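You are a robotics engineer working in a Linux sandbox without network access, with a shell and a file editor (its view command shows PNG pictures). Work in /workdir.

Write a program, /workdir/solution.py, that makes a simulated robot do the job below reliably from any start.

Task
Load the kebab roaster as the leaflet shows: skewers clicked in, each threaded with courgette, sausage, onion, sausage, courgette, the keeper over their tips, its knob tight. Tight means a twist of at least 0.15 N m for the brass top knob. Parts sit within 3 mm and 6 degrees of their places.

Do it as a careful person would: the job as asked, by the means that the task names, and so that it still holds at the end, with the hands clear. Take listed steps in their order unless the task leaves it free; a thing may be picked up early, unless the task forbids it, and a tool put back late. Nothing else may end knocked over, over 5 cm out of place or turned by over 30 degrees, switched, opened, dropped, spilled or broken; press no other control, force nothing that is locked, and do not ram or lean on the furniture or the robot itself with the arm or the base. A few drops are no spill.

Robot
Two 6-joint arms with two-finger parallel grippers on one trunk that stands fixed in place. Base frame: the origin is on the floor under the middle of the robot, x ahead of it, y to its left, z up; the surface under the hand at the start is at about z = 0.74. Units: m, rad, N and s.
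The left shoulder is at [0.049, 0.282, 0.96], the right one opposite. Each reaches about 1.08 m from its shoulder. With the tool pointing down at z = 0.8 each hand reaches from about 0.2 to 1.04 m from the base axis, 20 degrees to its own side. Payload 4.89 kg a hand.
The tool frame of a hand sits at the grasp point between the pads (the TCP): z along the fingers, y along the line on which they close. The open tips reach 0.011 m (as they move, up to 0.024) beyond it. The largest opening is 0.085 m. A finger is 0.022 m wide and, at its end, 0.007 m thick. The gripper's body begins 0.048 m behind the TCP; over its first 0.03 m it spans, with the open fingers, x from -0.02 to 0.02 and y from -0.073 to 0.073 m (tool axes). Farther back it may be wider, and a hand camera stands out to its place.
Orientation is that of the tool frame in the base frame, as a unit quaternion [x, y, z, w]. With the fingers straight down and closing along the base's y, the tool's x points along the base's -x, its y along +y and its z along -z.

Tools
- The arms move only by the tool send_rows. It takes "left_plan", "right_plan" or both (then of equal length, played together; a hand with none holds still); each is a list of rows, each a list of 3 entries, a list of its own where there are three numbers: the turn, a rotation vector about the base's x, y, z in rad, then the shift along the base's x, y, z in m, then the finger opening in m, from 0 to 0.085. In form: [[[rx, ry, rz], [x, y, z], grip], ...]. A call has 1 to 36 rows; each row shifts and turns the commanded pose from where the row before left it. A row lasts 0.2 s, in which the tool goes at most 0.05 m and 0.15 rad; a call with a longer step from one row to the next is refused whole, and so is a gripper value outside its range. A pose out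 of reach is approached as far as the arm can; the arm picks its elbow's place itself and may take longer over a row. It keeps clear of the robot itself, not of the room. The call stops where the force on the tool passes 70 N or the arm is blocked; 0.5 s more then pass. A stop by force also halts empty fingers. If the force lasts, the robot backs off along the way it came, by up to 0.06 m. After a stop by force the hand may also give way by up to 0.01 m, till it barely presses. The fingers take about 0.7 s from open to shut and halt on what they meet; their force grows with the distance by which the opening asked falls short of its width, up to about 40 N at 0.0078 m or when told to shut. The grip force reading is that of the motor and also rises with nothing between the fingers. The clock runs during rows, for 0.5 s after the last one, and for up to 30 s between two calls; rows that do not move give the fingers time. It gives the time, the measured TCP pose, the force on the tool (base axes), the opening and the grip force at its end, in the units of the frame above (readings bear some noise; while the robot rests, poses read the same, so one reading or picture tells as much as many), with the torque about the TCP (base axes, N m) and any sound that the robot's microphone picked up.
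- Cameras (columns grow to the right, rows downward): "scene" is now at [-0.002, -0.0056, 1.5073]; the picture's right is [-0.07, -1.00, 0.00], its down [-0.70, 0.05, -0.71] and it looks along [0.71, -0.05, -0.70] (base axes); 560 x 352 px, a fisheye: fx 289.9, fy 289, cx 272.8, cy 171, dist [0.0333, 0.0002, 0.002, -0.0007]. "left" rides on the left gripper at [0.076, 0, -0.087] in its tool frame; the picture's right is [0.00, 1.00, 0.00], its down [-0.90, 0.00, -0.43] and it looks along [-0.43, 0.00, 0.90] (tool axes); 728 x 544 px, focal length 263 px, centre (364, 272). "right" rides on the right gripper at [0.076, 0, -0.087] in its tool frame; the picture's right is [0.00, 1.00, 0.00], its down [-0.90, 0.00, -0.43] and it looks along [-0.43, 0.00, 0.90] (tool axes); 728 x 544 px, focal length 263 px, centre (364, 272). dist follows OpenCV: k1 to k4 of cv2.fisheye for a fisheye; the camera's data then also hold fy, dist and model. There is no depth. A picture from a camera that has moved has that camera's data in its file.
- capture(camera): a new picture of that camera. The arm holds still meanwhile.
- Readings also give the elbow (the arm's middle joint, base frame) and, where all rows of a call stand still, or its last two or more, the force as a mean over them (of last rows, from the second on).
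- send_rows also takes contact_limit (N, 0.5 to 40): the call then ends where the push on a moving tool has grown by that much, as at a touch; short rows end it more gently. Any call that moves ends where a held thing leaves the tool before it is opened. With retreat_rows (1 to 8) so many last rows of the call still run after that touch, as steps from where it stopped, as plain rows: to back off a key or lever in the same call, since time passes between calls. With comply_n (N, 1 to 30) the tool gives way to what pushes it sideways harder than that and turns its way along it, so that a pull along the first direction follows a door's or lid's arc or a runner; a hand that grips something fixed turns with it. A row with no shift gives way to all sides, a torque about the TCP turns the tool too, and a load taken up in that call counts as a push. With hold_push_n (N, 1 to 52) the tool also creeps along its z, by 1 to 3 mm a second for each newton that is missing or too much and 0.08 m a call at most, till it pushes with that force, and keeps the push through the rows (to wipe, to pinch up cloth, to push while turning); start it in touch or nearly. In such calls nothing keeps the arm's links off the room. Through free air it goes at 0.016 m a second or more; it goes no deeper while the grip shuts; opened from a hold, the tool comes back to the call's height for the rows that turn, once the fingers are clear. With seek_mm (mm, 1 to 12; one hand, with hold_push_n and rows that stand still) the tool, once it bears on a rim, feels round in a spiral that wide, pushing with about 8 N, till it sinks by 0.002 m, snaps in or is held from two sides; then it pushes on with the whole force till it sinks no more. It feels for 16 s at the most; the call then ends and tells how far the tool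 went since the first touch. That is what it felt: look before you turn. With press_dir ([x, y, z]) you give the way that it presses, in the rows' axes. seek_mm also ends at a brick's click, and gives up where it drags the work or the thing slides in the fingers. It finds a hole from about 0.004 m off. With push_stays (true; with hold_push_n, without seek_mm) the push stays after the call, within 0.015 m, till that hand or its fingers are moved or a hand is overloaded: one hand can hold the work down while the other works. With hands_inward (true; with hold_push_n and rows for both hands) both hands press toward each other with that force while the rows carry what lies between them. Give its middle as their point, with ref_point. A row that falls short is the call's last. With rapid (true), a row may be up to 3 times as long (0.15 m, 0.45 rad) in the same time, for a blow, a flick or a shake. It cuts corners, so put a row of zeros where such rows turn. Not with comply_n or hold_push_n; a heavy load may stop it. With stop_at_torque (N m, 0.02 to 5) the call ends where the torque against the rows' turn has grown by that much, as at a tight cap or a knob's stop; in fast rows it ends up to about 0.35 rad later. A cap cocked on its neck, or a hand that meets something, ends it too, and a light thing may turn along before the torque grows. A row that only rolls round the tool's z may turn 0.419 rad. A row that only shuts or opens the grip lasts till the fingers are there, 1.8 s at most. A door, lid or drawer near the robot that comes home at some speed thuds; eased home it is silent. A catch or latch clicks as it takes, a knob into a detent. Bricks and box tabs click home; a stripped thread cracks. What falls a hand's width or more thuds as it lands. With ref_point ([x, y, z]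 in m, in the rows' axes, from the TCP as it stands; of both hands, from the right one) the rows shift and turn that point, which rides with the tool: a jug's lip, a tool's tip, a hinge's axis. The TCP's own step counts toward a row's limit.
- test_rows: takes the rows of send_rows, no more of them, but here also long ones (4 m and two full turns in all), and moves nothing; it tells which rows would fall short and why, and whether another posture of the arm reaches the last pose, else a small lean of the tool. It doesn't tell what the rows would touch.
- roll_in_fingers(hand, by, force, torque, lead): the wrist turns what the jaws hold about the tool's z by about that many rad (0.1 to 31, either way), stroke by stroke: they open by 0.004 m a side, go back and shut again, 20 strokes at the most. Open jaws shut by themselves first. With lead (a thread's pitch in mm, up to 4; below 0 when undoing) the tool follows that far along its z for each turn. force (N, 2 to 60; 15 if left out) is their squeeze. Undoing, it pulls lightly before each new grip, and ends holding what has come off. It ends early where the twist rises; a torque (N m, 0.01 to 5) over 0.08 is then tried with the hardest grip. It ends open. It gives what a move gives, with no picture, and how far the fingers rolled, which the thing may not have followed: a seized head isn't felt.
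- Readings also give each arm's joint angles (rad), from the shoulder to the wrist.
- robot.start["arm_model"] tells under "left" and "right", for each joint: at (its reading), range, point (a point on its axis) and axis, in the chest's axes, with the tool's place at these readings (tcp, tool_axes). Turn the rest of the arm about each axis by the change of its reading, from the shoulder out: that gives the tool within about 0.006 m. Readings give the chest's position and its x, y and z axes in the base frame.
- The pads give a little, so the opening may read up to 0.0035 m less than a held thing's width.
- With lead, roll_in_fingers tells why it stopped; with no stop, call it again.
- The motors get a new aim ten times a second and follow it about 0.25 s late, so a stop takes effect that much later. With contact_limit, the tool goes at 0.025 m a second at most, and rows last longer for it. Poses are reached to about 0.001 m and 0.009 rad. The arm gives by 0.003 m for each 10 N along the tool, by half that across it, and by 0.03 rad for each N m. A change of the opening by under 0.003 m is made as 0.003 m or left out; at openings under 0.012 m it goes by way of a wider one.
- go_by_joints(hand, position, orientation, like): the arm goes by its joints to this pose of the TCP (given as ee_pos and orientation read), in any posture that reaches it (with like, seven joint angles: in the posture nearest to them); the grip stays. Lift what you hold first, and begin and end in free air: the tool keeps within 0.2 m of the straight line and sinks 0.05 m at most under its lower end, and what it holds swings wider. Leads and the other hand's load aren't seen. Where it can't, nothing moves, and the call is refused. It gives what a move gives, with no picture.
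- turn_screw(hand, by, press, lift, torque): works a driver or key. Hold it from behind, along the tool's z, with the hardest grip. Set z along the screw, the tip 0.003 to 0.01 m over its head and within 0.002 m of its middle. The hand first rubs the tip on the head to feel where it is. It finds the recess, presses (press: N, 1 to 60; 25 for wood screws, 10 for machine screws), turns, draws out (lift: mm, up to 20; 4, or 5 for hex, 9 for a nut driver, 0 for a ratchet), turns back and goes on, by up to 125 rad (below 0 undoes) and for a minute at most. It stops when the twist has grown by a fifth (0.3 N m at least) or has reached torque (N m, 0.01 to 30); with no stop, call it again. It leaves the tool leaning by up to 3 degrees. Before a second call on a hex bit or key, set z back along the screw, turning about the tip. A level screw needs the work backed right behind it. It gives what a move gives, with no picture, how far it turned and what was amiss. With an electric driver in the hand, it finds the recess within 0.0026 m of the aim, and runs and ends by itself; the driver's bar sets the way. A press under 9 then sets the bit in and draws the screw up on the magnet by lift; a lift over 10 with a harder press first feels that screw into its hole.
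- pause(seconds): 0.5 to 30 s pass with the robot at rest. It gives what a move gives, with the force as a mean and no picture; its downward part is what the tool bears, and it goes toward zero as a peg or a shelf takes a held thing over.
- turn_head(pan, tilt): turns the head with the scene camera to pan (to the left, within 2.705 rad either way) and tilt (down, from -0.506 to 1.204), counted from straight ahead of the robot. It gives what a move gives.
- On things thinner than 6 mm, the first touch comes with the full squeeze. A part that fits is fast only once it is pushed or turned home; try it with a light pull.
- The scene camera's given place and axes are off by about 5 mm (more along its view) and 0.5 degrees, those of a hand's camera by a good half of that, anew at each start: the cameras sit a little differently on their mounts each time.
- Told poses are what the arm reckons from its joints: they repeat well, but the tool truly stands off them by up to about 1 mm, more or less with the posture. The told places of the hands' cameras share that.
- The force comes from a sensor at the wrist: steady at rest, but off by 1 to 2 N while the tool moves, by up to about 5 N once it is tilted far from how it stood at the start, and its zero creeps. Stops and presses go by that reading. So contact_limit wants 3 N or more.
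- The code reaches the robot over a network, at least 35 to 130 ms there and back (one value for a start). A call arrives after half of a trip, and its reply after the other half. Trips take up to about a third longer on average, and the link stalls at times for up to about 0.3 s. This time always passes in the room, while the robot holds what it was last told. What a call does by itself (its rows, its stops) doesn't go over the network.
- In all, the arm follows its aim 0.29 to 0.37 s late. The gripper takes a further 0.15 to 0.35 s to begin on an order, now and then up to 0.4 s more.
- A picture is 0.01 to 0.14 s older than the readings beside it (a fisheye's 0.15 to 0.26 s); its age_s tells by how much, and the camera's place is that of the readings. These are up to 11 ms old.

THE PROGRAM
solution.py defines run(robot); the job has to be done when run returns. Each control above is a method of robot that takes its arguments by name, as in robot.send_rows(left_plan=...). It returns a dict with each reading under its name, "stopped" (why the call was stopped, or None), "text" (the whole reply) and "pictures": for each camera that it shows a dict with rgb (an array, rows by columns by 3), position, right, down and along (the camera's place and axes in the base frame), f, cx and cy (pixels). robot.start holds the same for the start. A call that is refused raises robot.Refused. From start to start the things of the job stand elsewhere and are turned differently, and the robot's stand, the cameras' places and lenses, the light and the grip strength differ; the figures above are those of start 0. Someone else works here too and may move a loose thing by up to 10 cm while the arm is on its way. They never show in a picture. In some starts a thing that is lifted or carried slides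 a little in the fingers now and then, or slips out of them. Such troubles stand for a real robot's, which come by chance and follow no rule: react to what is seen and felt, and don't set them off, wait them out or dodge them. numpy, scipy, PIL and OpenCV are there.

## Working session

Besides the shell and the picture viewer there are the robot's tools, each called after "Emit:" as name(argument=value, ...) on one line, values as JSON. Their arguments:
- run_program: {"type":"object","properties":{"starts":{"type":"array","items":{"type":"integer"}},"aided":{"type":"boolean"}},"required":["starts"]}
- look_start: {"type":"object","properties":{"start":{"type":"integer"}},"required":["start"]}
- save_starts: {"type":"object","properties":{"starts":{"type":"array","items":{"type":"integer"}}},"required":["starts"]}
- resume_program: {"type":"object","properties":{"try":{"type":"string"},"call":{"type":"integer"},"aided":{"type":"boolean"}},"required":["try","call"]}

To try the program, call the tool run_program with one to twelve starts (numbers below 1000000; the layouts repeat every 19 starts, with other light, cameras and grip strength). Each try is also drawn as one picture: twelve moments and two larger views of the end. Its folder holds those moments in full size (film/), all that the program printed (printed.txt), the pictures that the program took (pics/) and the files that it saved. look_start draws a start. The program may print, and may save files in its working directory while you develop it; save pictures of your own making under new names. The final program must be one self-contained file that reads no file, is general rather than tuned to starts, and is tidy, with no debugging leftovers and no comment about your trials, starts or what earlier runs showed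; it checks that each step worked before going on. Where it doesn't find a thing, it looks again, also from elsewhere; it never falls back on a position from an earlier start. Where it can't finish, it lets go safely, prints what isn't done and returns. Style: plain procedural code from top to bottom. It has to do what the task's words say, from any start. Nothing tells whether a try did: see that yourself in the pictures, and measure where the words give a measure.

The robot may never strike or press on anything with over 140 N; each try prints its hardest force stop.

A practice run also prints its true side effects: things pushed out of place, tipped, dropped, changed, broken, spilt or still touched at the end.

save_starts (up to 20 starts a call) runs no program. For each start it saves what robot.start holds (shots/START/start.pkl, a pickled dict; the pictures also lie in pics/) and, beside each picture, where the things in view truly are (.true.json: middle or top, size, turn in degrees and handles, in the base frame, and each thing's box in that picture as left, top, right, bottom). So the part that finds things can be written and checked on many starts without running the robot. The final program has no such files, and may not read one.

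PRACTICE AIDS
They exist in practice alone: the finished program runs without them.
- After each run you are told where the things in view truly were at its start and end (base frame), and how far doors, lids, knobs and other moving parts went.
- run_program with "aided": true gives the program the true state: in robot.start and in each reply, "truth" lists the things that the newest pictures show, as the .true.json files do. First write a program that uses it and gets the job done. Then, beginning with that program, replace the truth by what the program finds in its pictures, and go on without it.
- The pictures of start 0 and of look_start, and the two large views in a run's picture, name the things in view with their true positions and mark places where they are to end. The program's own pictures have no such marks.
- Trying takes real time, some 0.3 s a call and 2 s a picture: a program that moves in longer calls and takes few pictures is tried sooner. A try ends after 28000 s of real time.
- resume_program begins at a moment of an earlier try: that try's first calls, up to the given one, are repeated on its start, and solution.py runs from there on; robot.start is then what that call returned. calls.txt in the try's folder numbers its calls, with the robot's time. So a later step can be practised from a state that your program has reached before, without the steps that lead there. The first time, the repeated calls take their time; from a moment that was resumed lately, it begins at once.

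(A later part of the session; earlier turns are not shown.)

```bash
cd /workdir && cat src/p5_plan.py src/p6_look.py
```

```text
# ---------------------------------------------------------------- room for the hand

MARGINAL = 100


def obstacles(but=None):
    """Points on all that stands on the table."""
    bodies = [(SHAPES[thing["kind"]], thing["pose"]) for thing in state["things"] if thing is not but]
    return np.vstack([skin(*body) for body in [*bodies, (ROASTER, state["roaster"]), (LEAFLET, state["leaflet"])]])


def clearance(boxes, pose, points, enough=0.02):
    local = (points - pose[0]) @ pose[1]
    local = local[((local > boxes[:, 0].min(0) - enough) & (local < boxes[:, 1].max(0) + enough)).all(1)]
    outside = np.maximum(boxes[:, :1] - local, local - boxes[:, 1:]).clip(0)
    return np.sqrt((outside ** 2).sum(2).min(initial=enough ** 2))


def floor_gap(boxes, pose):
    """The height of the boxes over the table, the board or the tray."""
    points = box_points(boxes, pose, 4)
    return (points[:, 2] - ground(points, 0.002)).min()


def arm_is_free(hand, pose, points, spare=0.0):
    """Whether the arm takes the pose, with so much reach to spare, and touches nothing."""
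    arm = arm_points(hand, shifted(pose, spare * unit(at_height(pose[0] - SHOULDER[hand], 0))))
    if arm is None:
        return False
    room = min(leaflet_clearance(arm).min(), arm[:, 2].min() - state["board"][0][2] - 0.025)
    return min(room, cdist(arm, points[points[:, 2] > arm[:, 2].min() - 0.07]).min(initial=1)) > 0.065


def pose_is_free(hand, pose, boxes, points, spare=0.0):
    return arm_is_free(hand, pose, points, spare) and leaflet_clearance(box_points(boxes, pose)).min() > 0.002 + spare


def tightness(hand, poses, boxes, points):
    """A cost that grows as the room for the hand at these poses shrinks.

    It passes MARGINAL where no room is left for errors, and is infinite where there is none at all.
    """
    yaw, lean = yaw_and_lean(poses[0][1])
    floor = floor_gap(boxes, poses[0]) if abs(yaw) < 2.5 and np.linalg.norm(lean) < 1.05 else 0
    if floor < 0.0005 or not all(arm_is_free(hand, pose, points) for pose in poses):
        return np.inf
    room = min(min(clearance(boxes, pose, points), leaflet_clearance(box_points(boxes, pose)).min() - 0.003) for pose in poses)
    if room < 0.0005:
        return np.inf
    cramped = [not arm_is_free(hand, poses[-1], points, spare) for spare in (-0.02, 0.006, 0.015, 0.035)]
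    marginal = any(cramped[:2]) or room < 0.002 or floor < 0.0015 or abs(yaw) > 2.4 or np.linalg.norm(lean) > 0.96
    awkward = 0.1 * yaw ** 2 + 3 * (lean @ lean) + 0.5 * sum(cramped)
    return MARGINAL * marginal + 0.02 / room + 0.006 / min(floor, 0.0028) - 3 + awkward


# ---------------------------------------------------------------- routes

def clear_height(pose, parts, points, margin=0.015):
    """The least height of the TCP at which the parts (boxes and their pose in the tool's axes) pass over everything."""
    floor, lifts = state["board"][0][2] + 0.043, []
    points = points[(points[:, 2] > floor - margin) & (abs(points[:, :2] - pose[0][:2]) < 0.22).all(1)]
    for boxes, hold in parts:
        p, R = compose(pose, hold)
        crossings = ((points - p) @ R - (boxes + [[-margin], [margin]])[:, :, None]) / (R[2] + 1e-9)
        enter, leave = crossings.min(1).max(2), crossings.max(1).min(2)
        lifts.append(leave[leave > enter].max(initial=floor - box_points(boxes, (p, R))[:, 2].min()))
    return pose[0][2] + max(lifts)


def route(start, goal, bend, parts, points):
    """Stations up from the start, along a bow and down to the goal. A load is kept low."""
    count = 2 * int(max((gap(start[0], goal[0]) + np.pi * np.linalg.norm(bend)) / 0.034, swing(start, goal) / 0.12) + 1)
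    way = [shifted(pose, np.sin(np.pi * k / count) * bend) for k, pose in enumerate([start, *blend(start, goal, count)])]
    needed = np.array([max(clear_height(pose, parts, points), pose[0][2] * (len(parts) == 1)) for pose in way])
    needed = np.array([start[0][2], *[needed[max(k - 2, 0):k + 3].max() for k in range(0, count + 1, 2)], goal[0][2]])
    heights = np.minimum(np.maximum.accumulate(needed), np.maximum.accumulate(needed[::-1])[::-1])
    return [(at_height(p, z), R) for (p, R), z in zip([start, *way[::2], goal], heights)]


def best_route(hand, goal, parts, points):
    """The shortest and lowest route that the arm can follow."""
    start, routes = state["aim"][hand], []
    for bend in [np.zeros(3)] + [size * heading(angle) for size in (0.05, 0.11, 0.2) for angle in np.arange(8) * np.pi / 4]:
        stations = route(start, goal, bend, parts, points)
        if all(pose_is_free(hand, pose, parts[0][0], points) for pose in stations[2:-1]):
            climb = max(p[2] for p, R in stations) - max(start[0][2], goal[0][2])
            routes.append((climb + 0.3 * np.linalg.norm(bend), stations))
        if routes and min(cost for cost, _ in routes) < (0.018 if state["load"] else 0.035) + 0.3 * np.linalg.norm(bend):
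            break
    if not routes:
        raise Failed("there is no free way for the hand")
    return min(routes, key=lambda r: r[0])[1]


# ---------------------------------------------------------------- choosing a hold and a place

SPINS = [(np.zeros(3), turn(angle * UP)) for angle in np.radians(range(0, 360, 15))]
HOVER = 0.012


def holds(kind, slants):
    """Ways to grip a thing across its axis: a cost, the thing's pose in the tool's axes, and the play between the open pads."""
    shape, found = SHAPES[kind], []
    tip = finger_reach(shape["width"])
    for slant in np.radians(slants):
        R = turn([0, slant, 0]) @ tool_axes()
        for depth in shape["deepest"] - np.arange(0, 0.011 if "tint" in shape else 0.001, 0.002):
            for aside in (0, -0.004, 0.004, -0.007, 0.007) if abs(np.sin(slant)) > 0.4 else (0,):
                middle = np.array([aside, 0, tip - depth])
                line = middle + np.linspace(-0.5, 0.5, 40)[:, None] * shape["height"] * R[:, 2]
                contact = shape["height"] * ((abs(line[:, 0]) < 0.01) & (line[:, 2] < tip - 0.001)).mean()
                if contact > 0.0045:
                    cost = 0.02 / contact + 100 * (shape["deepest"] - depth + abs(aside)) + 5 * min(abs(slant), 0.4)
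                    found += [(cost + extra, (middle - shape["middle"] * R[:, 2], R), play) for play, extra in ((0.02, 0), (0.011, 1.5))]
    return sorted(found, key=lambda hold: hold[0])


def backed_off(kind, grasp):
    """The pose from which the hand closes in on a thing."""
    return shifted(grasp, 0.075 * UP if kind == "skewer" else 0.01 * UP - 0.04 * grasp[1][:, 2])


def berth_pose(berth, height):
    return compose(state["roaster"], (berth["place"] + height * UP, np.eye(3)))


def release_height(berth, hold):
    """How low a held thing can be brought: to its seat, onto the thread, or till the skewer's tip is near the palm."""
    if berth["kind"] == "knob":
        return berth["entry"] - 0.003
    if berth["kind"] not in FOOD:
        return berth["seat"]
    return max(berth["seat"], berth["entry"] + (hold[0][2] + PALM - 0.004) / hold[1][2, 2])


def berth_cost(hand, berth, spin, hold, points):
    """How hard it is to come at the berth with this hold, the thing turned by spin. The near berth is kept for last."""
    width = SHAPES[berth["kind"]]["width"]
    beside = points[np.linalg.norm((points - berth_pose(berth, 0)[0])[:, :2], axis=1) > 0.022]
    poses = [compose(compose(berth_pose(berth, height), spin), invert(hold))
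             for height in (release_height(berth, hold), berth["entry"] + HOVER)]
    cost = tightness(hand, poses, hand_boxes(width + 0.01, width), beside)
    sight = np.linspace(compose(poses[1], (CAMERA_PLACE, np.eye(3)))[0], berth_pose(berth, 0)[0], 12)[:8]
    behind_post = np.linalg.norm((sight - state["roaster"][0])[:, :2], axis=1).min() < 0.017
    return cost + 2 * gap(poses[0][0], SHOULDER[hand]) + 4 * behind_post + 3 * (berth["place"][0] < -0.01)


def best_berth(hand, kind, hold, points, berths):
    """The cost, the berth and the spin that are easiest with this hold."""
    return min([(berth_cost(hand, berth, spin, hold, points), berth, spin) for berth in berths
                for spin in (SPINS[::8] if kind == "keeper" else SPINS)], key=lambda option: option[0])


def free_spots(points):
    """A few places on the board, well apart, that are clear of all else and near to both arms."""
    p, R = state["board"]
    spots = p + plan_grid((0, 0), BOARD_HALF - 0.035, 0.01, 0).reshape(-1, 3) @ R.T
    room = cdist(spots[:, :2], points[::3, :2]).min(1) * (ground(spots) < p[2] + 0.001)
    stretch = cdist(spots, list(SHOULDER.values())).max(1)
    merit, chosen = np.minimum(room, 0.06) - 0.3 * (stretch - 0.85).clip(0) - 0.02 * stretch - (room < 0.035), []
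    for _ in range(4):
        chosen.append(spots[merit.argmax()])
        merit[np.linalg.norm(spots - chosen[-1], axis=1) < 0.07] = -np.inf
    return chosen


def best_spot(hand, kind, hold, points, spots, tilts):
    """The cost and the tool's pose for setting a thing down on the board, tilted within the given range."""
    best, shape = (np.inf, None), SHAPES[kind]
    boxes = hand_boxes(shape["width"] + 0.01, shape["width"])
    for pitch in np.radians(range(-50, 51, 5)):
        tilt = np.degrees(tilt_of(right_way_up(kind, compose((np.zeros(3), pitched(0, pitch)), hold))))
        if not tilts[0] <= tilt <= tilts[1]:
            continue
        awry = 0.1 * abs(tilt - (90 if tilts[0] else 0))
        for rank, spot in enumerate(spots):
            for yaw in np.radians(range(-135, 136, 30)):
                if awry + 0.3 * rank >= best[0]:
                    break
                pose = spot, pitched(yaw, pitch)
                pose = shifted(pose, spot - middle_of(kind, compose(pose, hold)))
                pose = shifted(pose, (spot[2] - skin(shape, compose(pose, hold))[:, 2].min()) * UP)
                fall = max(0.0025 - floor_gap(boxes, pose), 0)
                pose = shifted(pose, fall * UP)
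                if fall < 0.006:
                    cost = tightness(hand, [pose, shifted(pose, 0.05 * UP)], boxes, points) + awry + 0.3 * rank + 300 * fall
                    best = min(best, (cost, pose), key=lambda option: option[0])
    return best


def plan_pick(things, slants, least, best_place, *where):
    """The cheapest way to take one of the things so that it can then be put in a place; None if none costs under least."""
    kind, best = things[0]["kind"], None
    width, around = SHAPES[kind]["width"], [obstacles(thing) for thing in things]
    for hold_cost, plain_hold, play in holds(kind, slants):
        if hold_cost + 1 > least:
            break
        boxes, places = hand_boxes(width + play, width), {}
        for thing, points in zip(things, around):
            for hand in SIDE:
                for number, spin in enumerate(SPINS):
                    hold = compose(plain_hold, spin)
                    grasp = compose(thing["pose"], invert(hold))
                    cost = hold_cost + 2 * gap(grasp[0], SHOULDER[hand])
                    cost += sum(2 + 4 * (hand == other and np.trace(R.T @ grasp[1]) > 2.7) for other, R in thing["failures"])
                    cost += tightness(hand, [grasp, backed_off(kind, grasp)], boxes, points) if cost < least else 0
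                    if cost < least:
                        case = hand, number * (kind == "keeper")
                        if case not in places:
                            places[case] = best_place(hand, kind, hold, points, *where)[0]
                        if cost + places[case] < least:
                            least, best = cost + places[case], (hand, thing, hold, play)
    return best


# ---------------------------------------------------------------- getting about and looking

def travel(hand, goal, grip=None):
    """Take the hand to the goal, over all that is in the way. The other hand is parked first.

    A skewer may run down through the pads unnoticed, so it is carried under a force guard.
    """
    if state["hand"] not in (hand, None):
        travel(state["hand"], parking(state["hand"]))
    state["hand"], load = hand, state["load"]
    before = state["grip"][hand]
    grip = before if grip is None else grip
    parts = [(hand_boxes(max(before, grip), min(before, grip)), SAME)]
    if load:
        parts = [(hand_boxes(SHAPES[load["kind"]]["width"]), SAME), (SHAPES[load["kind"]]["boxes"], state["hold"])]
    start, lifted, *way, over, end = best_route(hand, goal, parts, obstacles(load))
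    if lifted[0][2] > start[0][2] + 0.002 and not move(hand, lifted, step=0.025):
        raise Failed("the hand was stopped as it rose")
    state["grip"][hand] = grip
    guard = dict(step=0.01, contact_limit=4) if load and load["kind"] == "skewer" else {}
    if not move(hand, *way, over, over, end, end, **guard):
        raise Failed("the hand was stopped on its way")


def view_from(hand, place, R):
    """A view with the tool as near to the place as it can safely be."""
    points, boxes = obstacles(), hand_boxes(WIDE)
    for back in np.arange(0, 0.5, 0.01):
        pose = place + back * unit(at_height(SHOULDER[hand] - place, 0)), R
        pose = at_height(pose[0], max(place[2], clear_height(pose, [(boxes, SAME)], points))), R
        if pose_is_free(hand, pose, boxes, points, 0.012):
            break
    travel(hand, pose, WIDE)
    return look(hand)


def look_round(place, height):
    """Views of a place on the table from three sides."""
    hand = min(SIDE, key=lambda hand: gap(place, SHOULDER[hand]) - 0.08 * (hand == state["hand"]))
    yaws = sorted((-1.5, 0, 1.5), reverse=bool(yaw_and_lean(state["aim"][hand][1])[0] > 0))
    return [view_from(hand, at_height(place, state["board"][0][2] + height), tool_axes(yaw)) for yaw in yaws]


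def survey():
    """Calibrate both hand cameras on the roaster, then find the board, the leaflet and the parts."""
    for hand in SIDE:
        move(hand, parking(hand))
    rough = at_height(spot_roaster(), 0.752), np.eye(3)
    state.update(roaster=rough, board=shifted(rough, [-0.045, 0, 0]), leaflet=shifted(rough, [0.15, 0, -0.008]))
    views, roasters = {}, {}
    for hand, side in SIDE.items():
        inward = unit(at_height(SHOULDER[hand] - rough[0], 0))
        views[hand] = [view_from(hand, rough[0] + [x, y * side, 0.22], pitched(yaw * side, pitch)) for x, y, yaw, pitch in
                       ((-0.1, 0.5, 0, 0.05), (-0.03, 0.44, 0.9, 0), (-0.1, 0.3, 0, 0.1), (0, 0.19, 0, 0.05))]
        close = [view_from(hand, rough[0] + 0.218 * UP + back * inward, pitched(yaw * side, pitch)) for back, yaw, pitch in
                 ((0.03, 1.2, 0), (0.02, -0.6, -0.15), (0.03, -2.3, 0), (0.1, -0.9, 0.45))]
        state["mount"][hand], roasters[hand] = calibrate(close, best_shift(close, ROASTER, rough, 0.024, 0.002)[1])
        views[hand] += close
        if scores([mounted(view, state["mount"][hand]) for view in close], ROASTER, roasters[hand])[0] < 0.45:
            raise Failed("the roaster is not where it was seen")
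    foot = np.mean([pose[0] for pose in roasters.values()], axis=0)
    state["roaster"] = foot, turn(np.mean([bearing(pose[1][:, 0]) for pose in roasters.values()]) * UP)
    state["offset"] = {hand: foot - roasters[hand][0] for hand in SIDE}
    views = [mounted(dict(view, tool=shifted(view["tool"], state["offset"][hand])), state["mount"][hand])
             for hand in SIDE for view in views[hand]]
    find_board_and_leaflet(views[2::8] + views[3::8])
    find_things(views)


def search(kinds, near, radius=np.inf, height=0.2):
    """Go over the table, outward from a place, till all things of these kinds are accounted for."""
    p, R = state["board"]
    places = [p + R @ [x, y, 0] for x in (-0.07, 0.13) for y in np.linspace(-0.48, 0.48, 5)]
    for place in sorted(places, key=lambda place: gap(place, near)):
        if gap(place, near) < radius and any(missing(kind) > 0 for kind in kinds):
            take_stock(look_round(place, height), place)


def refit(views, thing):
    """Fit a loose thing again where it was last seen, a skewer together with its holder. Tells whether it is still there."""
    shape, pose, others = SHAPES[thing["kind"]], thing["pose"], blockers(views, place_of(thing), thing)
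    in_holder = thing["kind"] == "skewer" and any(gap(holder["pose"][0], pose[0]) < 0.008 for holder in loose("holder"))
    if in_holder:
        shape = SHAPES["stand"]
    pose = best_shift(views, shape, pose, 0.008, 0.002, others)[1]
    lift, lean = (0.0005, 0.03) if tilt_of(pose) > 0.05 else (0, 0.005)
    pose = fit_pose(views, shape, pose, [0.003, 0.003, lift, lean, lean, 0.05], (3, 2, 1.5, 1.5), others, pivot=shape["middle"])
    there = edge_scores(views, shape, pose, others)[0] > 0.27
    if there:
        thing["pose"] = pose
    return there


def in_plain_view(view, thing):
    points = skin(SHAPES[thing["kind"]], thing["pose"])[::3]
    return visible(view, points, blockers([view], place_of(thing), thing)).mean() > 0.75


def lose(thing):
    """Strike out a thing that is not where it was, and with a skewer the holder that it stood in."""
    for other in [thing, *loose("holder")]:
        if gap(other["pose"][0], thing["pose"][0]) < 0.005:
            forget(other)


def gone_from(views, place, radius):
    """Fit the loose things round a place again, and list those that are no longer there."""
    near = [(thing, [view for view in views if in_plain_view(view, thing)]) for thing in loose()
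            if gap(place_of(thing), place) < radius and thing["kind"] != "holder"]
    return [thing for thing, seeing in near if seeing and not refit(seeing, thing)]


def take_stock(views, place):
    for thing in gone_from(views, place, 0.22):
        lose(thing)
    find_things(views)


def inspect(thing):
    """Make out from close by how a thing lies."""
    kind, place = thing["kind"], place_of(thing)
    views = look_round(place, 0.1)
    score, pose = guess(views, kind, place, blockers(views, place, thing), True)
    if score < 0.4:
        lose(thing)
        raise Failed(f"the {kind} is not where it was")
    thing.update(pose=pose, inspected=True)


def slid_poses(view, kind, was, firm):
    """Where a held thing may have slid and swivelled to between the pads, each pose with a doubt. Sliding down is likeliest."""
    shape, R, found = SHAPES[kind], view["tool"][1], []
    slides = plan_grid((0, 0), (0.0121, 0.0121), 0.001, 0).reshape(-1, 3)[:, [0, 2, 1]]
    slide_doubts = abs(slides) @ [30, 0, 6] + 10 * (-slides[:, 2]).clip(0)
    swivels = (0, -0.04, 0.04, -0.1, 0.1, -0.2, 0.2, -0.35, 0.35)
    for swivel, spin in product(swivels, np.linspace(-0.36, 0.36, 13) if kind == "keeper" else [0]):
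        axes = turn(swivel * R[:, 1]) @ was[1] @ turn(spin * UP)
        pose = middle_of(kind, was) - shape["middle"] * axes[:, 2], axes
        best = np.argmax(edge_scores([view], shape, pose, shifts=slides @ R.T) - slide_doubts)
        doubt = slide_doubts[best] + (0.06 + 0.1 * (swivel != 0) if firm else 0.04 + 0.15 * abs(swivel))
        found.append((doubt, shifted(pose, R @ slides[best])))
    return found


def gripped_height(hold):
    """How far above its foot the pads have a skewer."""
    return ([0, 0, 0.012] - hold[0]) @ hold[1][:, 2]


def swung_poses(view, was, standing):
    """The same for a skewer. If it is standing on the board, it may also have run down through the pads."""
    length, found = gripped_height(state["hold"]), []
    pivot = was[0] + length * was[1][:, 2]
    for swivel in 0.01 * (np.arange(-60, 61) if standing else np.arange(-7, 8)):
        axes = turn(swivel * view["tool"][1][:, 1]) @ was[1]
        if standing:
            length = (pivot[2] - state["board"][0][2]) / axes[2, 2]
        found.append((0.06 * (swivel != 0) + 0.1 * abs(swivel), (pivot - length * axes[:, 2], axes)))
    return sorted(found, key=lambda t: t[0] - edge_scores([view], SHAPES["skewer"], t[1])[0])[:8]


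def refit_load(view, standing=False):
    """Measure how the held thing sits between the fingers.

    A picture tells little along the line of sight, so a thing has slid only where it leaves no doubt;
    how far a skewer has slid, it tells only when that is standing on the board.
    """
    thing, R = state["load"], view["tool"][1]
    kind, shape, was = thing["kind"], SHAPES[thing["kind"]], compose(view["tool"], state["hold"])
    firm = kind == "skewer" or kind == "knob" and state["hold"][1][2, 2] < -0.99
    sigma = [0.0003, 0.0004, 0.0001, 0.005, 0.002, 0.01] if firm else [0.001, 0.0006, 0.0003, 0.02, 0.04, 0.04]
    sight = unit(was[0] - view["eye"])
    frame = np.column_stack([np.cross(R[:, 1], sight), R[:, 1], sight])
    starts = swung_poses(view, was, standing) if kind == "skewer" else [(0.0, was), *slid_poses(view, kind, was, firm)]
    poses = [fit_pose([view], shape, pose, sigma, (3, 2, 1.5, 1.5), axes=frame, pivot=shape["middle"]) for _, pose in starts]
    found = [edge_scores([view], shape, pose)[0] for pose in poses]
    best = np.argmax([score - doubt for score, (doubt, _) in zip(found, starts)])
    far_off = gripped_height(state["hold"]) > 0.1
    if found[best] < (0.14 if far_off else 0.23):
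        raise Failed(f"the {kind} can't be made out in the hand")
    thing["pose"], state["hold"] = poses[best], compose(invert(view["tool"]), poses[best])


def refit_roaster(view):
    """Fit the roaster and its skewers again, searching wider if it has been pushed; what is on it moves with it."""
    old, fitted = state["roaster"], [thing for thing in state["things"] if thing["fitted"]]
    feet = [compose(invert(old), thing["pose"])[0] for thing in fitted if thing["kind"] == "skewer"]
    rods = [solid + [x, y, 0, z, z] for x, y, z in feet for solid in SHAPES["skewer"]["solids"]]
    shape = make_shape([*ROASTER["solids"], *rods], ROASTER_RINGS)
    others = [(SHAPES[thing["kind"]], thing["pose"]) for thing in state["things"]
              if gap(thing["pose"][0], old[0]) < 0.2 and not (thing["fitted"] and thing["kind"] == "skewer")]
    for half, yaws in ((0.006, [0]), (0.03, np.arange(-0.2, 0.21, 0.04)), (0.11, np.arange(-0.5, 0.51, 0.1))):
        pose = max([best_shift([view], shape, (old[0], turn(yaw * UP) @ old[1]), half, 0.0015, others) for yaw in yaws],
                   key=lambda t: t[0])[1]
        pose = fit_pose([view], shape, pose, [0.002, 0.002, 0, 0, 0, 0.005 + half / 2 * (len(yaws) > 1)], (3, 2, 1.5, 1.5), others)
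        if scores([view], shape, pose, others)[0] > 0.4:
            break
    else:
        raise Failed("the roaster is not where it was")
    state["roaster"] = pose
    for thing in fitted:
        thing["pose"] = compose(pose, compose(invert(old), thing["pose"]))
```

```bash
cd /workdir && cat src/p7_job.py; cat dev/build.py dev/hook.py
```

```text
# ---------------------------------------------------------------- handling

SKEWER_SEAT, HUB_TOP, THREAD_START, THREAD_LEAD, KNOB_TORQUE = 0.012, 0.1563, 0.1613, 1.0, 0.25
STRAIGHT = (0, -8, 8, -16, 16)
SLANTED = [slant * sign for slant in (0, 15, 30, 40, 45, 50, 60, 75, 90, 105, 120, 130, 135, 140, 150, 165, 180) for sign in (1, -1)][1:-1]
UPRIGHT, LYING = (0, 11), (79, 106)
ASIDES = 0.001 * np.array([[0, 0, 0], [0, 0, 0], [-2, 0, 0], [2, 0, 0], [0, 1.5, 0], [0, -1.5, 0], [-3.5, 0, 0], [3.5, 0, 0]])


def holding(hand, kind):
    width = SHAPES[kind]["width"]
    return 0.6 * width < opening(hand) < width + 0.004 and state["reply"][hand + "_grip_force"] > 3


def pick_up(hand, thing, hold, play):
    kind, width = thing["kind"], SHAPES[thing["kind"]]["width"]
    grasp = compose(thing["pose"], invert(hold))
    thing["failures"].append((hand, grasp[1]))
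    travel(hand, backed_off(kind, grasp), width + play)
    gone = gone_from([look(hand)], place_of(thing), 0.13)
    if gone and len(thing["failures"]) == 1:
        raise Failed(f"the {gone[0]['kind']} is not where it was")
    grasp = compose(thing["pose"], invert(hold))
    if not settle(hand, backed_off(kind, grasp), tolerance=0.001):
        raise Failed(f"the {kind} is out of reach")
    move_by(hand, grasp[0] - backed_off(kind, grasp)[0], step=0.005, contact_limit=5)
    if np.linalg.norm(tool_pose(hand)[0] - grasp[0]) > 0.005:
        raise Failed(f"the fingers met something by the {kind}")
    if not refit([look(hand)], thing) and len(thing["failures"]) <= 2:
        raise Failed(f"the {kind} is not between the fingers")
    error = (compose(thing["pose"], invert(hold))[0] - tool_pose(hand)[0]) * [1, 1, 0]
    if np.linalg.norm(error) > 0.0012:
        move_by(hand, error)
    hold = compose(invert(tool_pose(hand)), thing["pose"])
    set_grip(hand, width - 0.0045 if kind in FOOD else 0)
    if not holding(hand, kind):
        raise Failed(f"the {kind} was not caught")
    hold = hold[0], turn(-np.cross(hold[1][:, 2], [0, 1, 0]) * hold[1][1, 2]) @ hold[1]
    state["load"], state["hold"] = thing, shifted(hold, -middle_of(kind, hold) * [0, 1, 0])
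    thing["failures"].pop()


def let_go(hand):
    set_grip(hand, SHAPES[state["load"]["kind"]]["width"] + 0.01)
    state["load"] = None


def set_down(hand, tilt_ranges):
    """Put the held thing on a free spot of the board, tilted within the first of the ranges that can be met."""
    thing, points = state["load"], obstacles(state["load"])
    kind, shape, spots = thing["kind"], SHAPES[thing["kind"]], free_spots(points)
    poses = [best_spot(hand, kind, state["hold"], points, spots, tilts)[1] for tilts in tilt_ranges]
    pose = next((pose for pose in poses if pose), None)
    if pose is None:
        raise Failed(f"there is no place to put the {kind} down")
    travel(hand, shifted(pose, 0.03 * UP))
    refit_load(look(hand))
    points = skin(shape, thing["pose"])
    boxes = hand_boxes(shape["width"] + 0.01, shape["width"])
    move_by(hand, -min((points[:, 2] - ground(points)).min(), floor_gap(boxes, tool_pose(hand)) - 0.002) * UP,
            step=0.004, contact_limit=4)
    thing.update(pose=right_way_up(kind, compose(tool_pose(hand), state["hold"])), inspected=False)
    let_go(hand)
    move_by(hand, 0.04 * UP, step=0.02)
    inspect(thing)


def feel_skewer(hand):
    """Find how far a skewer has run down through the pads, by touching its foot on a free spot of the board."""
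    points, axis = obstacles(state["load"]), state["hold"][1][:, 2]
    highest, lowest = (shifted(state["hold"], (gripped_height(state["hold"]) - height) * axis)
                       for height in (min(gripped_height(state["hold"]), SHAPES["skewer"]["middle"] - 0.012), SKEWER_LENGTH + 0.01))
    pose = best_spot(hand, "skewer", highest, points, free_spots(points), (0, 20))[1]
    if pose is None:
        raise Failed("there is no place to stand the skewer")
    state["hold"], slack = lowest, np.linalg.norm(lowest[0] - highest[0])
    try:
        travel(hand, shifted(pose, (slack + 0.01) * UP))
    finally:
        state["hold"] = highest
    if move_by(hand, -(slack + 0.025) * UP, step=0.005, contact_limit=3):
        raise Failed("the skewer did not meet the board")
    refit_load(look(hand), standing=True)


def foot_height(hand):
    return compose(tool_pose(hand), state["hold"])[0][2] - state["roaster"][0][2]


def line_up(hand, berth, spin, aside):
    """Look at the held thing and the roaster, and bring the one just over its berth on the other."""
    for _ in range(4):
        view = look(hand)
        refit_load(view)
        refit_roaster(view)
        goal = shifted(compose(berth_pose(berth, berth["entry"] + HOVER), spin), aside)
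        if berth_cost(hand, berth, spin, state["hold"], obstacles(state["load"])) == np.inf:
            raise Failed(f"the {berth['kind']} sits badly in the hand")
        p, R = compose(invert(goal), state["load"]["pose"])
        if not settle(hand, compose(goal, invert(state["hold"])), state["hold"][0]):
            raise Failed(f"the hand was stopped over the {berth['kind']}'s place")
        if np.linalg.norm(p) < 0.005 and Rotation.from_matrix(R).magnitude() < 0.08:
            return


def lower_in(hand, berth, spin):
    """Lower the held thing into its berth under a force guard, trying a little to the side where it catches."""
    for attempt, aside in enumerate(ASIDES):
        line_up(hand, berth, spin, tool_pose(hand)[1] @ aside)
        lowest = release_height(berth, state["hold"])
        if move_by(hand, (max(berth["entry"] - 0.008, lowest) - foot_height(hand)) * UP, step=0.002, contact_limit=4):
            move_by(hand, (lowest - foot_height(hand)) * UP, step=0.005, contact_limit=5)
        if not holding(hand, berth["kind"]):
            raise Failed(f"the {berth['kind']} left the hand")
        if foot_height(hand) < berth["caught"]:
            return
        early = foot_height(hand) - berth["entry"] - 0.0008
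        if attempt == 0 and abs(early) < 0.012:
            # The height of the touch tells what the picture can't: the distance from the camera.
            sight = state["hold"][0] - CAMERA_PLACE
            state["hold"] = shifted(state["hold"], early * sight / sight[2])
        move_by(hand, (berth["entry"] + HOVER - foot_height(hand)) * UP, step=0.01)
    raise Failed(f"the {berth['kind']} would not go in")


def click_in(berth):
    """Press the skewer home with the palm, taking a fresh grip first if its tip is not just under that."""
    skewer = state["load"]
    if np.linalg.norm(state["hold"][0] + SKEWER_LENGTH * state["hold"][1][:, 2] + PALM * UP) > 0.015:
        let_go(state["hand"])
        plan = plan_pick([skewer], STRAIGHT, np.inf, best_berth, [berth])
        if not plan:
            raise Failed("the skewer can't be gripped in its socket")
        pick_up(*plan)
    for _ in range(2):
        state["heard"] = []
        rest(state["hand"], 10, hold_push_n=50, press_dir=[0, 0, -1])
        rest(state["hand"], 4, hold_push_n=2, press_dir=[0, 0, -1])
        if any("snap" in sound or "click" in sound for sound in state["heard"]):
            return
    raise Failed("the skewer did not click in")


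def start_thread(hand):
    """Press the knob down its stud, feeling for the hole if need be, till it holds against a light pull."""
    for feeling in ({}, dict(seek_mm=5)):
        rest(hand, 8, hold_push_n=6, press_dir=[0, 0, -1], **feeling)
        rest(hand, 4, hold_push_n=1.5, press_dir=[0, 0, -1])
        came_off = move_by(hand, 0.006 * UP, step=0.001, contact_limit=3)
        if not holding(hand, "knob"):
            raise Failed("the knob left the hand")
        if not came_off:
            return
    raise Failed("the knob did not take the thread")


def tighten(hand):
    """Run the knob down with the hand on its axis, till a fresh grip meets the full torque at once."""
    over_knob = THREAD_START + holds("knob", [0])[0][1][0][2]
    settle(hand, (state["roaster"][0] + over_knob * UP, tool_axes(yaw_and_lean(tool_pose(hand)[1])[0])))
    for _ in range(8):
        reply = state["robot"].roll_in_fingers(hand=hand, by=31, force=20, torque=KNOB_TORQUE, lead=THREAD_LEAD)
        take_reply(hand, reply)
        state["grip"][hand] = opening(hand)
        if opening(hand) < SHAPES["knob"]["width"] / 2:
            raise Failed("the knob left its stud")
        if "torque asked for" in reply["text"] and reply["fingers rolled"] < 0.3:
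            if tool_pose(hand)[0][2] > state["roaster"][0][2] + over_knob - 0.002:
                raise Stuck("the knob binds before it is down")
            return
    raise Stuck("the knob did not come tight")


def bring_in(hand, berths):
    """Carry the held thing to one of the berths and lower it in. Gives the berth."""
    thing = state["load"]
    cost, berth, spin = best_berth(hand, thing["kind"], state["hold"], obstacles(thing), berths)
    if cost == np.inf:
        raise Failed(f"the {thing['kind']} sits badly in the hand")
    travel(hand, compose(compose(berth_pose(berth, berth["entry"] + HOVER), spin), invert(state["hold"])))
    lower_in(hand, berth, spin)
    thing["pose"] = compose(berth_pose(berth, berth["seat"]), spin)
    return berth


def put_in(hand, berths):
    thing, kind = state["load"], state["load"]["kind"]
    berth = bring_in(hand, berths)
    if kind == "skewer":
        click_in(berth)
        hand = state["hand"]
    if kind == "knob":
        start_thread(hand)
    let_go(hand)
    if kind == "knob":
        tighten(hand)
    thing["fitted"] = True
    top = state["roaster"][0][2] + max(berth["entry"], berth["seat"] + SHAPES[kind]["solids"][:, 4].max())
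    move_by(hand, (top + 0.032 - tool_pose(hand)[0][2]) * UP, step=0.025)
    rest(hand)
    if not is_in_place([look(hand)], thing):
        forget(thing)
        raise Failed(f"the {kind} is not in its place")
    berths[:] = [other for other in berths if other is not berth]


def is_in_place(views, thing):
    shape, others = SHAPES[thing["kind"]], blockers(views, place_of(thing), thing)
    pose = fit_pose(views, shape, thing["pose"], [0.001, 0.001, 0.001, 0.02, 0.02, 0.02], (3, 2, 1.5), others)
    return scores(views, shape, pose, others)[0] > 0.2


def carry_one(kind, berths):
    """Bring a thing of this kind into a berth; failing that, to where and how it is easier to take."""
    for height in (0.2, 0.14):
        if not loose(kind):
            search([kind], state["aim"][state["hand"]][0], height=height)
    if not loose(kind):
        raise Stuck(f"no {kind} was found")
    for thing in loose(kind):
        if not thing["inspected"] and (kind == "knob" or kind in FOOD and (tilt_of(thing["pose"]) > 0.07 or thing["failures"])):
            inspect(thing)
    for limit in (MARGINAL, np.inf):
        plan = plan_pick(loose(kind), STRAIGHT[:1] if kind == "knob" else STRAIGHT, limit, best_berth, berths)
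        if plan:
            pick_up(*plan)
            if kind == "skewer":
                move_by(plan[0], 0.039 * UP, step=0.025)
                refit_load(look(plan[0]))
            put_in(plan[0], berths)
            return
        for tilts in (UPRIGHT, LYING):
            plan = plan_pick(loose(kind), SLANTED, limit, best_spot, free_spots(obstacles()), tilts)
            if plan:
                pick_up(*plan)
                set_down(plan[0], (UPRIGHT, LYING))
                return
    raise Failed(f"no {kind} can be gripped")


def recover():
    """After a mishap: put down what is still held, and look the place over."""
    hand, load = state["hand"], state["load"]
    place = tool_pose(hand)[0]
    if load and holding(hand, load["kind"]) and load["kind"] == "skewer":
        feel_skewer(hand)
        return
    if load and holding(hand, load["kind"]):
        set_down(hand, (UPRIGHT, LYING, (0, 180)))
    elif load:
        forget(load)
        let_go(hand)
    elif not opening(hand) > state["grip"][hand] - 0.002 or state["grip"][hand] < 0.02:
        set_grip(hand, opening(hand) + 0.012)
    take_stock(look_round(place, 0.2), place)
    search(NEEDED, place, 0.3)


def fill(kind, places, entry, caught, seat):
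    """Put a thing of this kind at each of the places on the roaster.

    Its foot meets the place at the height entry, has gone in once it is below caught, and ends at seat.
    """
    berths = [dict(kind=kind, place=place, entry=entry, caught=caught, seat=seat) for place in places]
    troubled = False
    for _ in range(16):
        try:
            if troubled:
                recover()
            troubled = False
            if state["load"]:
                put_in(state["hand"], berths)
            else:
                carry_one(kind, berths)
        except Failed as reason:
            print(f"Trying again: {reason}.")
            troubled = True
        if not berths:
            return
    raise Stuck(f"{len(berths)} of the {kind} places are still empty")


def steps():
    tip, seat, axis = SKEWER_SEAT + SKEWER_LENGTH, SKEWER_SEAT + COLLAR_HIGH, [np.zeros(3)]
    yield "skewer", SOCKETS, SOCKET_TOP, SOCKET_TOP - 0.0035, SKEWER_SEAT
    for kind in LAYERS:
        yield kind, SOCKETS, tip, tip - 0.015, seat
        seat += SHAPES[kind]["height"]
    yield "keeper", axis, STUD_TOP, tip - 0.003, POST_SHOULDER
    yield "knob", axis, STUD_TOP, STUD_TOP + 0.004, HUB_TOP


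def run(robot):
    begin(robot)
    todo = list(steps())
    try:
        survey()
        search(NEEDED, state["aim"][state["hand"]][0])
        while todo:
            fill(*todo[0])
            todo.pop(0)
        print("The roaster is loaded and its knob is tight.")
    except (Failed, Stuck) as reason:
        print(f"Stopped: {reason}. Not done: {', '.join(step[0] for step in todo)}.")
    travel(state["hand"], parking(state["hand"]))
"""build.py [final | RUN CALL]"""
import sys, glob, pickle, base64
src=''.join(open(f).read() for f in sorted(glob.glob('/workdir/src/p*.py')))
if sys.argv[1:]!=['final']:
    hook=open('/workdir/dev/hook.py').read()
    if len(sys.argv)>2:
        L,S=pickle.load(open(f'/workdir/runs/{sys.argv[1]}/log.pkl','rb')); c=int(sys.argv[2])
        done=sum(t['fitted'] for t in S[c][0]['things']); index=done//3 if done<18 else done-12
        hook=hook.replace('RESUME = None','RESUME = %r'%base64.b64encode(pickle.dumps((c,S[c],index))))
    import os
    hook=hook.replace('8, 99','8, %s'%os.environ.get('UNTIL',99))
    src+=hook
open('/workdir/solution.py','w').write(src); compile(src,'s','exec'); print(len(src.splitlines()),'lines')


# ======== development hooks
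import pickle, traceback, copy, sys, time, base64
np.set_printoptions(precision=4, suppress=True, linewidth=200)
LOG, SNAPS, CALLS = [], {}, [0]
RESUME = None
T_MAX, MISHAPS, UNTIL = 2500, 8, 99
TRACE, _print = [], print
def print(*a, end='\n'): TRACE.append(' '.join(map(str, a)) + end)
def now(): return '[%3d %5.0fs v%d]' % (CALLS[0], state['reply']['time_s'], len(LOG) - 1)
def desc(pose):
    y, l = yaw_and_lean(pose[1]); return '(%.4f %.4f %.4f yaw %.0f lean %.0f)' % (*pose[0], np.degrees(y), np.degrees(np.linalg.norm(l)))
def mm(v): return np.round(1000 * np.asarray(v), 1)
def snap(): return copy.deepcopy({k: v for k, v in state.items() if k not in ('robot', 'reply')})
class Proxy:
    def __init__(self, robot): self._r = robot; self.start = robot.start; self.Refused = robot.Refused
    def __getattr__(self, name):
        def call(**kw):
            CALLS[0] += 1
            if state.get('reply') and state['reply']['time_s'] > T_MAX or LAST.get('mishaps', 0) > MISHAPS: raise SystemError('dev limit')
            r = getattr(self._r, name)(**kw)
            heard = [l for l in r['text'].splitlines() if l.startswith('heard')]
            hand = state.get('hand') or 'left'
            if name == 'roll_in_fingers': kw = dict(rolled=r['fingers rolled'])
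            if name == 'roll_in_fingers' or r.get('stopped') or heard or 'out of reach' in r['text'] or 'seek_mm' in kw:
                print('   [%3d]' % CALLS[0], name, {k: v for k, v in kw.items() if 'plan' not in k}, str(r.get('stopped'))[:130], heard, 'REACH' if 'out of reach' in r['text'] else '',
                      'z %.4f' % r[hand + '_ee_pos'][2], 'F', r[hand + '_wrist_force'],
                      *(['SLIP', state['load']['kind'], r[hand + '_ee_pos'][:2], 'from roaster %.3f' % gap(r[hand + '_ee_pos'], state['roaster'][0]), 'of', len(kw.get(hand + '_plan', []))] if 'left the tool' in str(r.get('stopped')) and state['load'] else []))
            return r
        return call
_look = look
def look(hand):
    v = _look(hand)
    f = sys._getframe(1); names = []
    while f and len(names) < 4: names.append(f.f_code.co_name); f = f.f_back
    d = {k: v[k] for k in ('hand', 'tool', 'opening', 'f', 'middle', 'eye', 'axes')}
    d['png'] = cv2.imencode('.png', v['rgb'])[1]; d['tag'] = '<'.join(names); d['time'] = state['reply']['time_s']
    d['read'] = read_pose(hand); d['id'] = len(LOG); v['id'] = len(LOG); d['state'] = snap(); d['call'] = CALLS[0]
    LOG.append(d)
    return v
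def traced(name, before=None, after=None):
    inner = globals()[name]
    def outer(*a, **kw):
        memo = before(*a, **kw) if before else None
        out = inner(*a, **kw)
        if after: after(memo, out, *a, **kw)
        return out
    globals()[name] = outer
LAST = {}
traced('scores', after=lambda m, out, *a, **kw: LAST.update(score=out.max()))
traced('edge_scores', after=lambda m, out, *a, **kw: LAST.update(edge=max(LAST.get('edge', 0), out.max()), last=out.max()))
def _b(kind, berths):
    if sum(t['fitted'] for t in state['things']) >= UNTIL: raise Stuck('far enough')
    SNAPS[CALLS[0]] = (snap(), kind, copy.deepcopy(berths)); print(now(), 'CARRY', kind, len(berths), 'cpu %.0f' % time.process_time())
traced('carry_one', _b)
traced('pick_up', lambda hand, thing, hold, play: print(now(), ' pick', hand, desc(compose(thing['pose'], invert(hold))), 'tilt %.0f' % np.degrees(tilt_of(thing['pose'])), 'play', play),
       lambda m, o, hand, *a: print(now(), ' held open %.4f grip %.1f' % (opening(hand), state['reply'][hand + '_grip_force']), 'F', force(hand)))
def _a(m, out, views, thing):
    d = place_of(thing) - m
    if not out or np.linalg.norm(d) > 0.0015 or LAST['last'] < 0.4: print(now(), '   refit', thing['kind'], place_of(thing).round(3), out, 'edge %.2f' % LAST['last'], 'moved', mm(d))
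traced('refit', lambda views, thing: place_of(thing), _a)
def _a(m, out, view, **kw):
    k = state['load']['kind']; h = state['hold']
    print(now(), '   load', 'edge %.2f' % LAST['edge'], 'slid', mm(middle_of(k, h) - middle_of(k, m)), 'turned', np.degrees(Rotation.from_matrix(h[1] @ m[1].T).as_rotvec()).round(1), end='')
    if 'line_up' not in LOG[-1]['tag']: print()
traced('refit_load', lambda view, **kw: (LAST.update(edge=0), state['hold'])[1], _a)
traced('refit_roaster', lambda view: state['roaster'], lambda m, o, view: print(' | roaster %.2f' % LAST['score'], mm(state['roaster'][0] - m[0])[:2]))
traced('lower_in', after=lambda m, o, hand, berth, spin: print(now(), ' lowered', desc(tool_pose(hand)), 'foot %.4f' % foot_height(hand), 'F', force(hand)))
traced('is_in_place', after=lambda m, out, views, thing: print(now(), ' in place', thing['kind'], out, '%.2f' % LAST['score']))
traced('inspect', after=lambda m, o, thing: print(now(), ' inspected', thing['kind'], place_of(thing), 'tilt %.0f' % np.degrees(tilt_of(thing['pose']))))
traced('feel_skewer', lambda *a: print(now(), ' feel'))
traced('set_down', lambda *a: print(now(), ' set down'))
traced('recover', lambda *a: (LAST.update(mishaps=LAST.get('mishaps', 0) + 1), print(now(), 'RECOVER')))
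traced('lose', lambda thing: print(now(), '  lost', thing['kind'], place_of(thing)))
traced('find_things', lambda views: list(state['things']), lambda m, o, views: print(now(), '  found', [(t['kind'], place_of(t).round(3).tolist(), round(np.degrees(tilt_of(t['pose'])))) for t in state['things'] if not any(t is u for u in m)] if m else '', 'missing', {k: missing(k) for k in NEEDED if missing(k)}))
traced('survey', after=lambda *a: print(now(), 'roaster', state['roaster'][0], 'offset', mm(state['offset']['left'])))
_run = run
def run(robot):
    try:
        if RESUME:
            call, (saved, kind, berths), index = pickle.loads(base64.b64decode(RESUME))
            begin(Proxy(robot)); state.update(saved); CALLS[0] = call
            todo = list(steps())[index:]; todo[0] = (kind, [b['place'] for b in berths], *todo[0][2:])
            globals().update(steps=lambda: todo, survey=lambda: None, begin=lambda r: None, park_both=lambda: None)
        _run(Proxy(robot))
    except Exception:
        print('dev limit' if 'dev limit' in traceback.format_exc() else traceback.format_exc()[-700:])
    finally:
        print(now(), 'END cpu %.0f' % time.process_time())
        pickle.dump((LOG, SNAPS), open('log.pkl', 'wb'))
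        open('trace.txt', 'w').write(''.join(TRACE)); _print(''.join(l for l in TRACE if l[:1] not in '[ ' or ' END ' in l)[-700:])
```

```bash
cd /workdir && ls runs | tail -30; cat dev/tr.py; cat dev/lib.py; grep -n -A14 "CARRY keeper" runs/023_start34/trace.txt | cut -c1-250; grep -n -A16 "CARRY keeper" runs/023_start38/trace.txt | cut -c1-250
```

```text
019_start0
020_start20
020_start23
020_start27
020_start33
021_start21
021_start22
021_start24
021_start25
021_start26
021_start28
021_start29
021_start42
022_start24
023_start30
023_start31
023_start32
023_start34
023_start35
023_start36
023_start37
023_start38
023_start39
023_start40
023_start41
023_start61
024_start32
025_start32
026_start37
027_start41
"""tr.py RUN [from to]: anomalies of a trace, or the lines between two calls"""
import sys,re
lines=[l.rstrip() for l in open(f'/workdir/runs/{sys.argv[1]}/trace.txt') if l.strip()]
def short(l):
    l=re.sub(r"stopped in row (\d+) \(\w+ hand\): ",r"row \1: ",l); l=l.replace("the force on the tool changed by as much as was asked","CONTACT")
    l=re.sub(r"; the commanded pose[^\[]*"," ",l); return re.sub(r' +',' ',l)[:230]
if len(sys.argv)>2:
    c=0
    for l in lines:
        m=re.match(r'\s*\[\s*(\d+)',l); c=int(m[1]) if m else c
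        if int(sys.argv[2])<=c<=int(sys.argv[3]): print(short(l))
else:
    for l in lines:
        if re.search(r'CARRY|lowered|held open| pick |roaster \[|snap|missing \{\}$' ,l) and 'found [(' not in l: continue
        m=re.search(r'load edge (\S+) slid \[(.*?)\] turned \[(.*?)\]',l)
        if m:
            s=max(abs(float(x)) for x in m[2].split()); t=[abs(float(x)) for x in m[3].split()]
            if float(m[1])>0.33 and s<1.5 and max(t[:2])<4: continue
        m=re.search(r'in place \w+ True (\S+)',l)
        if m and float(m[1])>0.3: continue
        m=re.search(r'refit .* True edge (\S+) moved \[(.*?)\]',l)
        if m and float(m[1])>0.33 and max(abs(float(x)) for x in m[2].split())<3.5: continue
        print(short(l))
import sys, pickle, glob, json, time
sys.path.insert(0,'/workdir/dev')
from tools import zoom, sheet
from PIL import Image, ImageDraw
for _f in sorted(glob.glob('/workdir/src/p*.py')): exec(compile(open(_f).read(),_f,'exec'))
np.set_printoptions(precision=4, suppress=True, linewidth=200)
def views_of(run):
    L,keep=pickle.load(open(f'/workdir/runs/{run}/log.pkl','rb'))
    out=[]
    for d in L:
        d=dict(d); d['rgb']=cv2.imdecode(d.pop('png'),1); out.append(develop(d))
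    return out,keep
def truth(i):
    T={}
    for c in ['scene','left','right']:
        for t in json.load(open(f'/workdir/shots/{i%19}/pics/000_{c}.true.json'))['things']: T[(t['name'],tuple(t['centre']))]=t
    return list(T.values())
ROUGH={0:(0.7804,-0.07),1:(.694,-.024),2:(.734,.08),3:(.682,-.116),4:(.826,-.06),8:(.742,.068),13:(.79,-.108),14:(.786,.072),17:(.73,.088)}
def draw(view, items, centre=None, half=60, s=5):
    P=[outline(view,sh,po)[0] for sh,po in items]
    uv=project(view,np.vstack(P)) if P else np.zeros((0,2))
    if centre is None: centre=project(view,items[0][1][0])
    return zoom(view,centre,half,s,uv,grid=False)
def dim_step(make, d, items, reach=1.5, free=None):
    """items: (view, pose). one Gauss-Newton step on the dimensions d"""
    global in_sight, behind
    d=np.array(d,float); free=range(len(d)) if free is None else free
    sh=make(d); alts=[]
    for k in free:
        for e in (1e-7,-1e-7):
            y=d.copy(); y[k]+=e; a=make(y)
            if len(a['points'])==len(sh['points']) and len(a['flanks'])==len(sh['flanks']): break
        alts.append((a,e))
    T=[]; a0,b0=in_sight,behind
    for v,pose in items:
        P,N=outline(v,sh,pose)
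        if not len(P): continue
        in_sight=lambda v,p:np.ones(len(p),bool); behind=lambda v,p,*a:np.zeros(len(p),bool)
        A=outline(v,sh,pose)[0]; idx=np.array([np.abs(A-p).sum(1).argmin() for p in P])
        D=[(outline(v,a,pose)[0][idx]-P)/e for a,e in alts]
        in_sight,behind=a0,b0
        o,w,g=edge_terms(v,P,N,reach)
        T.append((np.stack([(x*g).sum(1) for x in D],1),o,w))
    J,o,w=map(np.concatenate,zip(*T))
    st=robust_step(J,o,w,np.zeros(J.shape[1]),np.full(J.shape[1],0.002),reach)
    d[list(free)]+=st
    return d, np.sqrt(np.average(np.minimum(o**2,1),weights=w))
def calibrated(i):
    cal=pickle.load(open('/workdir/dev/cal.pkl','rb'))
    V=views_of(f'008_start{i}')[0]
    return [mounted(v,cal[i,v['hand']][0]) for v in V], cal[i,'left'][1]
SETS=(1,2,3,4,8,13,14,17)
def rect(v,C,z=0.752,half=(0.3,0.56),cell=0.0016):
    g=plan_grid(C,half,cell,z)[::-1,::-1]
    im=sample(v['rgb'],project(v,g)); im[~in_sight(v,g.reshape(-1,3)).reshape(g.shape[:2])]=0
    return im
def log_of(run):
    return pickle.load(open(f'/workdir/runs/{run}/log.pkl','rb'))
def view_at(L,k,restore=True):
    import copy
    d=dict(L[k]); d['rgb']=cv2.imdecode(d.pop('png'),1); st=d.pop('state')
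    if restore: state.update(copy.deepcopy(st))
    return develop(d)
def overlay(v,s=1,centre=None,half=None,extra=()):
    items=[(SHAPES[t['kind']],t['pose']) for t in state['things']]+[(ROASTER,state['roaster'])]+list(extra)
    uv=project(v,np.vstack([outline(v,a,b)[0] for a,b in items]))
    if centre is not None: return zoom(v,project(v,centre) if len(centre)==3 else centre,half,s,uv,grid=False)
    im=Image.fromarray(v['rgb']).resize((728*s,544*s),Image.BICUBIC); D=ImageDraw.Draw(im)
    for u in (uv+0.5)*s: D.point([u[0],u[1]],fill=(0,255,255))
    return im
149:[462   848s v103] CARRY keeper 1 cpu 163
150-[462   848s v103]  pick left (0.7440 0.2452 0.7822 yaw 2 lean 0) tilt 0 play 0.02
151-[465   854s v104]    refit keeper [0.745 0.246 0.762] True edge 0.71 moved [ 0.9  1.3 -0. ]
152-[469   860s v105]  held open 0.0221 grip 32.8 F [-1.1  0.2  1. ]
153-[472   865s v106]    load edge 0.61 slid [-0.2 -0.5  0.4] turned [-0.  -1.1 -0. ] | roaster 0.73 [-0.3  0.1]
154-   [475] send_rows {'contact_limit': 4} stopped in row 10 (left hand): the force on the tool changed by as much as was asked; the commanded pose now lies on the row's lin []  z 0.9420 F [-1.3, 0.6, -1.1]
155-[477   872s v107]    load edge 0.60 slid [-3.3 -0.1  5.2] turned [0.2 0.4 0.1] | roaster 0.74 [0.2 0. ]
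156-   [479] send_rows {'contact_limit': 4} stopped in row 9 (left hand): the force on the tool changed by as much as was asked; the commanded pose now lies on the row's line []  z 0.9465 F [-1.4, 0.7, 0.0]
157-[481   878s v108]    load edge 0.60 slid [-0.3  0.   0.2] turned [-0.2 -0.6 -0.1] | roaster 0.76 [ 0.1 -0. ]
158-   [486] send_rows {'contact_limit': 4} stopped in row 9 (left hand): the force on the tool changed by as much as was asked; the commanded pose now lies on the row's line []  z 0.9475 F [-0.3, 0.2, 0.6]
159-[488   888s v109]    load edge 0.61 slid [-0.1 -0.   0.2] turned [-0.1  0.3 -0. ] | roaster 0.74 [0.1 0.2]
160-[492   896s v109]  lowered (0.6788 -0.0691 0.9244 yaw -29 lean 2) foot 0.1428 F [-0.5  0.3  1.5]
161-[496   899s v110]  in place keeper True 0.62
162-[496   899s v110] CARRY knob 1 cpu 172
163-[504   918s v113]  inspected knob [ 0.7126 -0.2888  0.7665] tilt 0
143:[489   956s v120] CARRY keeper 1 cpu 201
144-[489   956s v120]  pick left (0.8445 0.2710 0.7817 yaw 3 lean 8) tilt 0 play 0.02
145-[496   968s v122]  held open 0.0203 grip 37.9 F [0.4 0.2 0.4]
146-[499   973s v123]    load edge 0.57 slid [-0.  -0.1 -0. ] turned [ 0.9 -0.7  8.1] | roaster 0.69 [ 0.2 -0.1]
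147-[503   978s v124]    load edge 0.54 slid [-0.  -0.   0.1] turned [ 0.1 -0.1 -0.1] | roaster 0.69 [-0.1  0.1]
148-   [505] send_rows {'contact_limit': 4} stopped in row 10 (left hand): the force on the tool changed by as much as was asked; the commanded pose now lies on the row's lin []  z 0.9452 F [-0.8, 0.5, -0.3]
149-[507   984s v125]    load edge 0.54 slid [-1.3  0.   2. ] turned [-0.2  0.3 -0.1] | roaster 0.69 [ 0.1 -0.2]
150-   [509] send_rows {'contact_limit': 4} stopped in row 9 (left hand): the force on the tool changed by as much as was asked; the commanded pose now lies on the row's line []  z 0.9456 F [-1.4, -0.6, 0.4]
151-[511   991s v126]    load edge 0.54 slid [-0.1  0.   0.2] turned [0.2 0.1 0. ] | roaster 0.70 [0.  0.3]
152-   [513] send_rows {'contact_limit': 4} stopped in row 9 (left hand): the force on the tool changed by as much as was asked; the commanded pose now lies on the row's line []  z 0.9463 F [-1.9, -0.8, 0.1]
153-[515   997s v127]    load edge 0.53 slid [-0.1 -0.   0.1] turned [-0.  0. -0.] | roaster 0.67 [-0.1 -0.1]
154-[521  1007s v127]  lowered (0.7769 -0.0701 0.9239 yaw 8 lean 8) foot 0.1428 F [ 2.5 -0.8  0.7]
155-[525  1010s v128]  in place keeper True 0.53
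156-[525  1010s v128] CARRY knob 1 cpu 212
157-[533  1030s v131]  inspected knob [ 0.6472 -0.127   0.7666] tilt 0
158-[533  1030s v131]  pick right (0.6472 -0.1270 0.7828 yaw 0 lean 0) tilt 0 play 0.02
159-[540  1043s v133]  held open 0.0297 grip 38.2 F [0.1 0.4 0.4]
```

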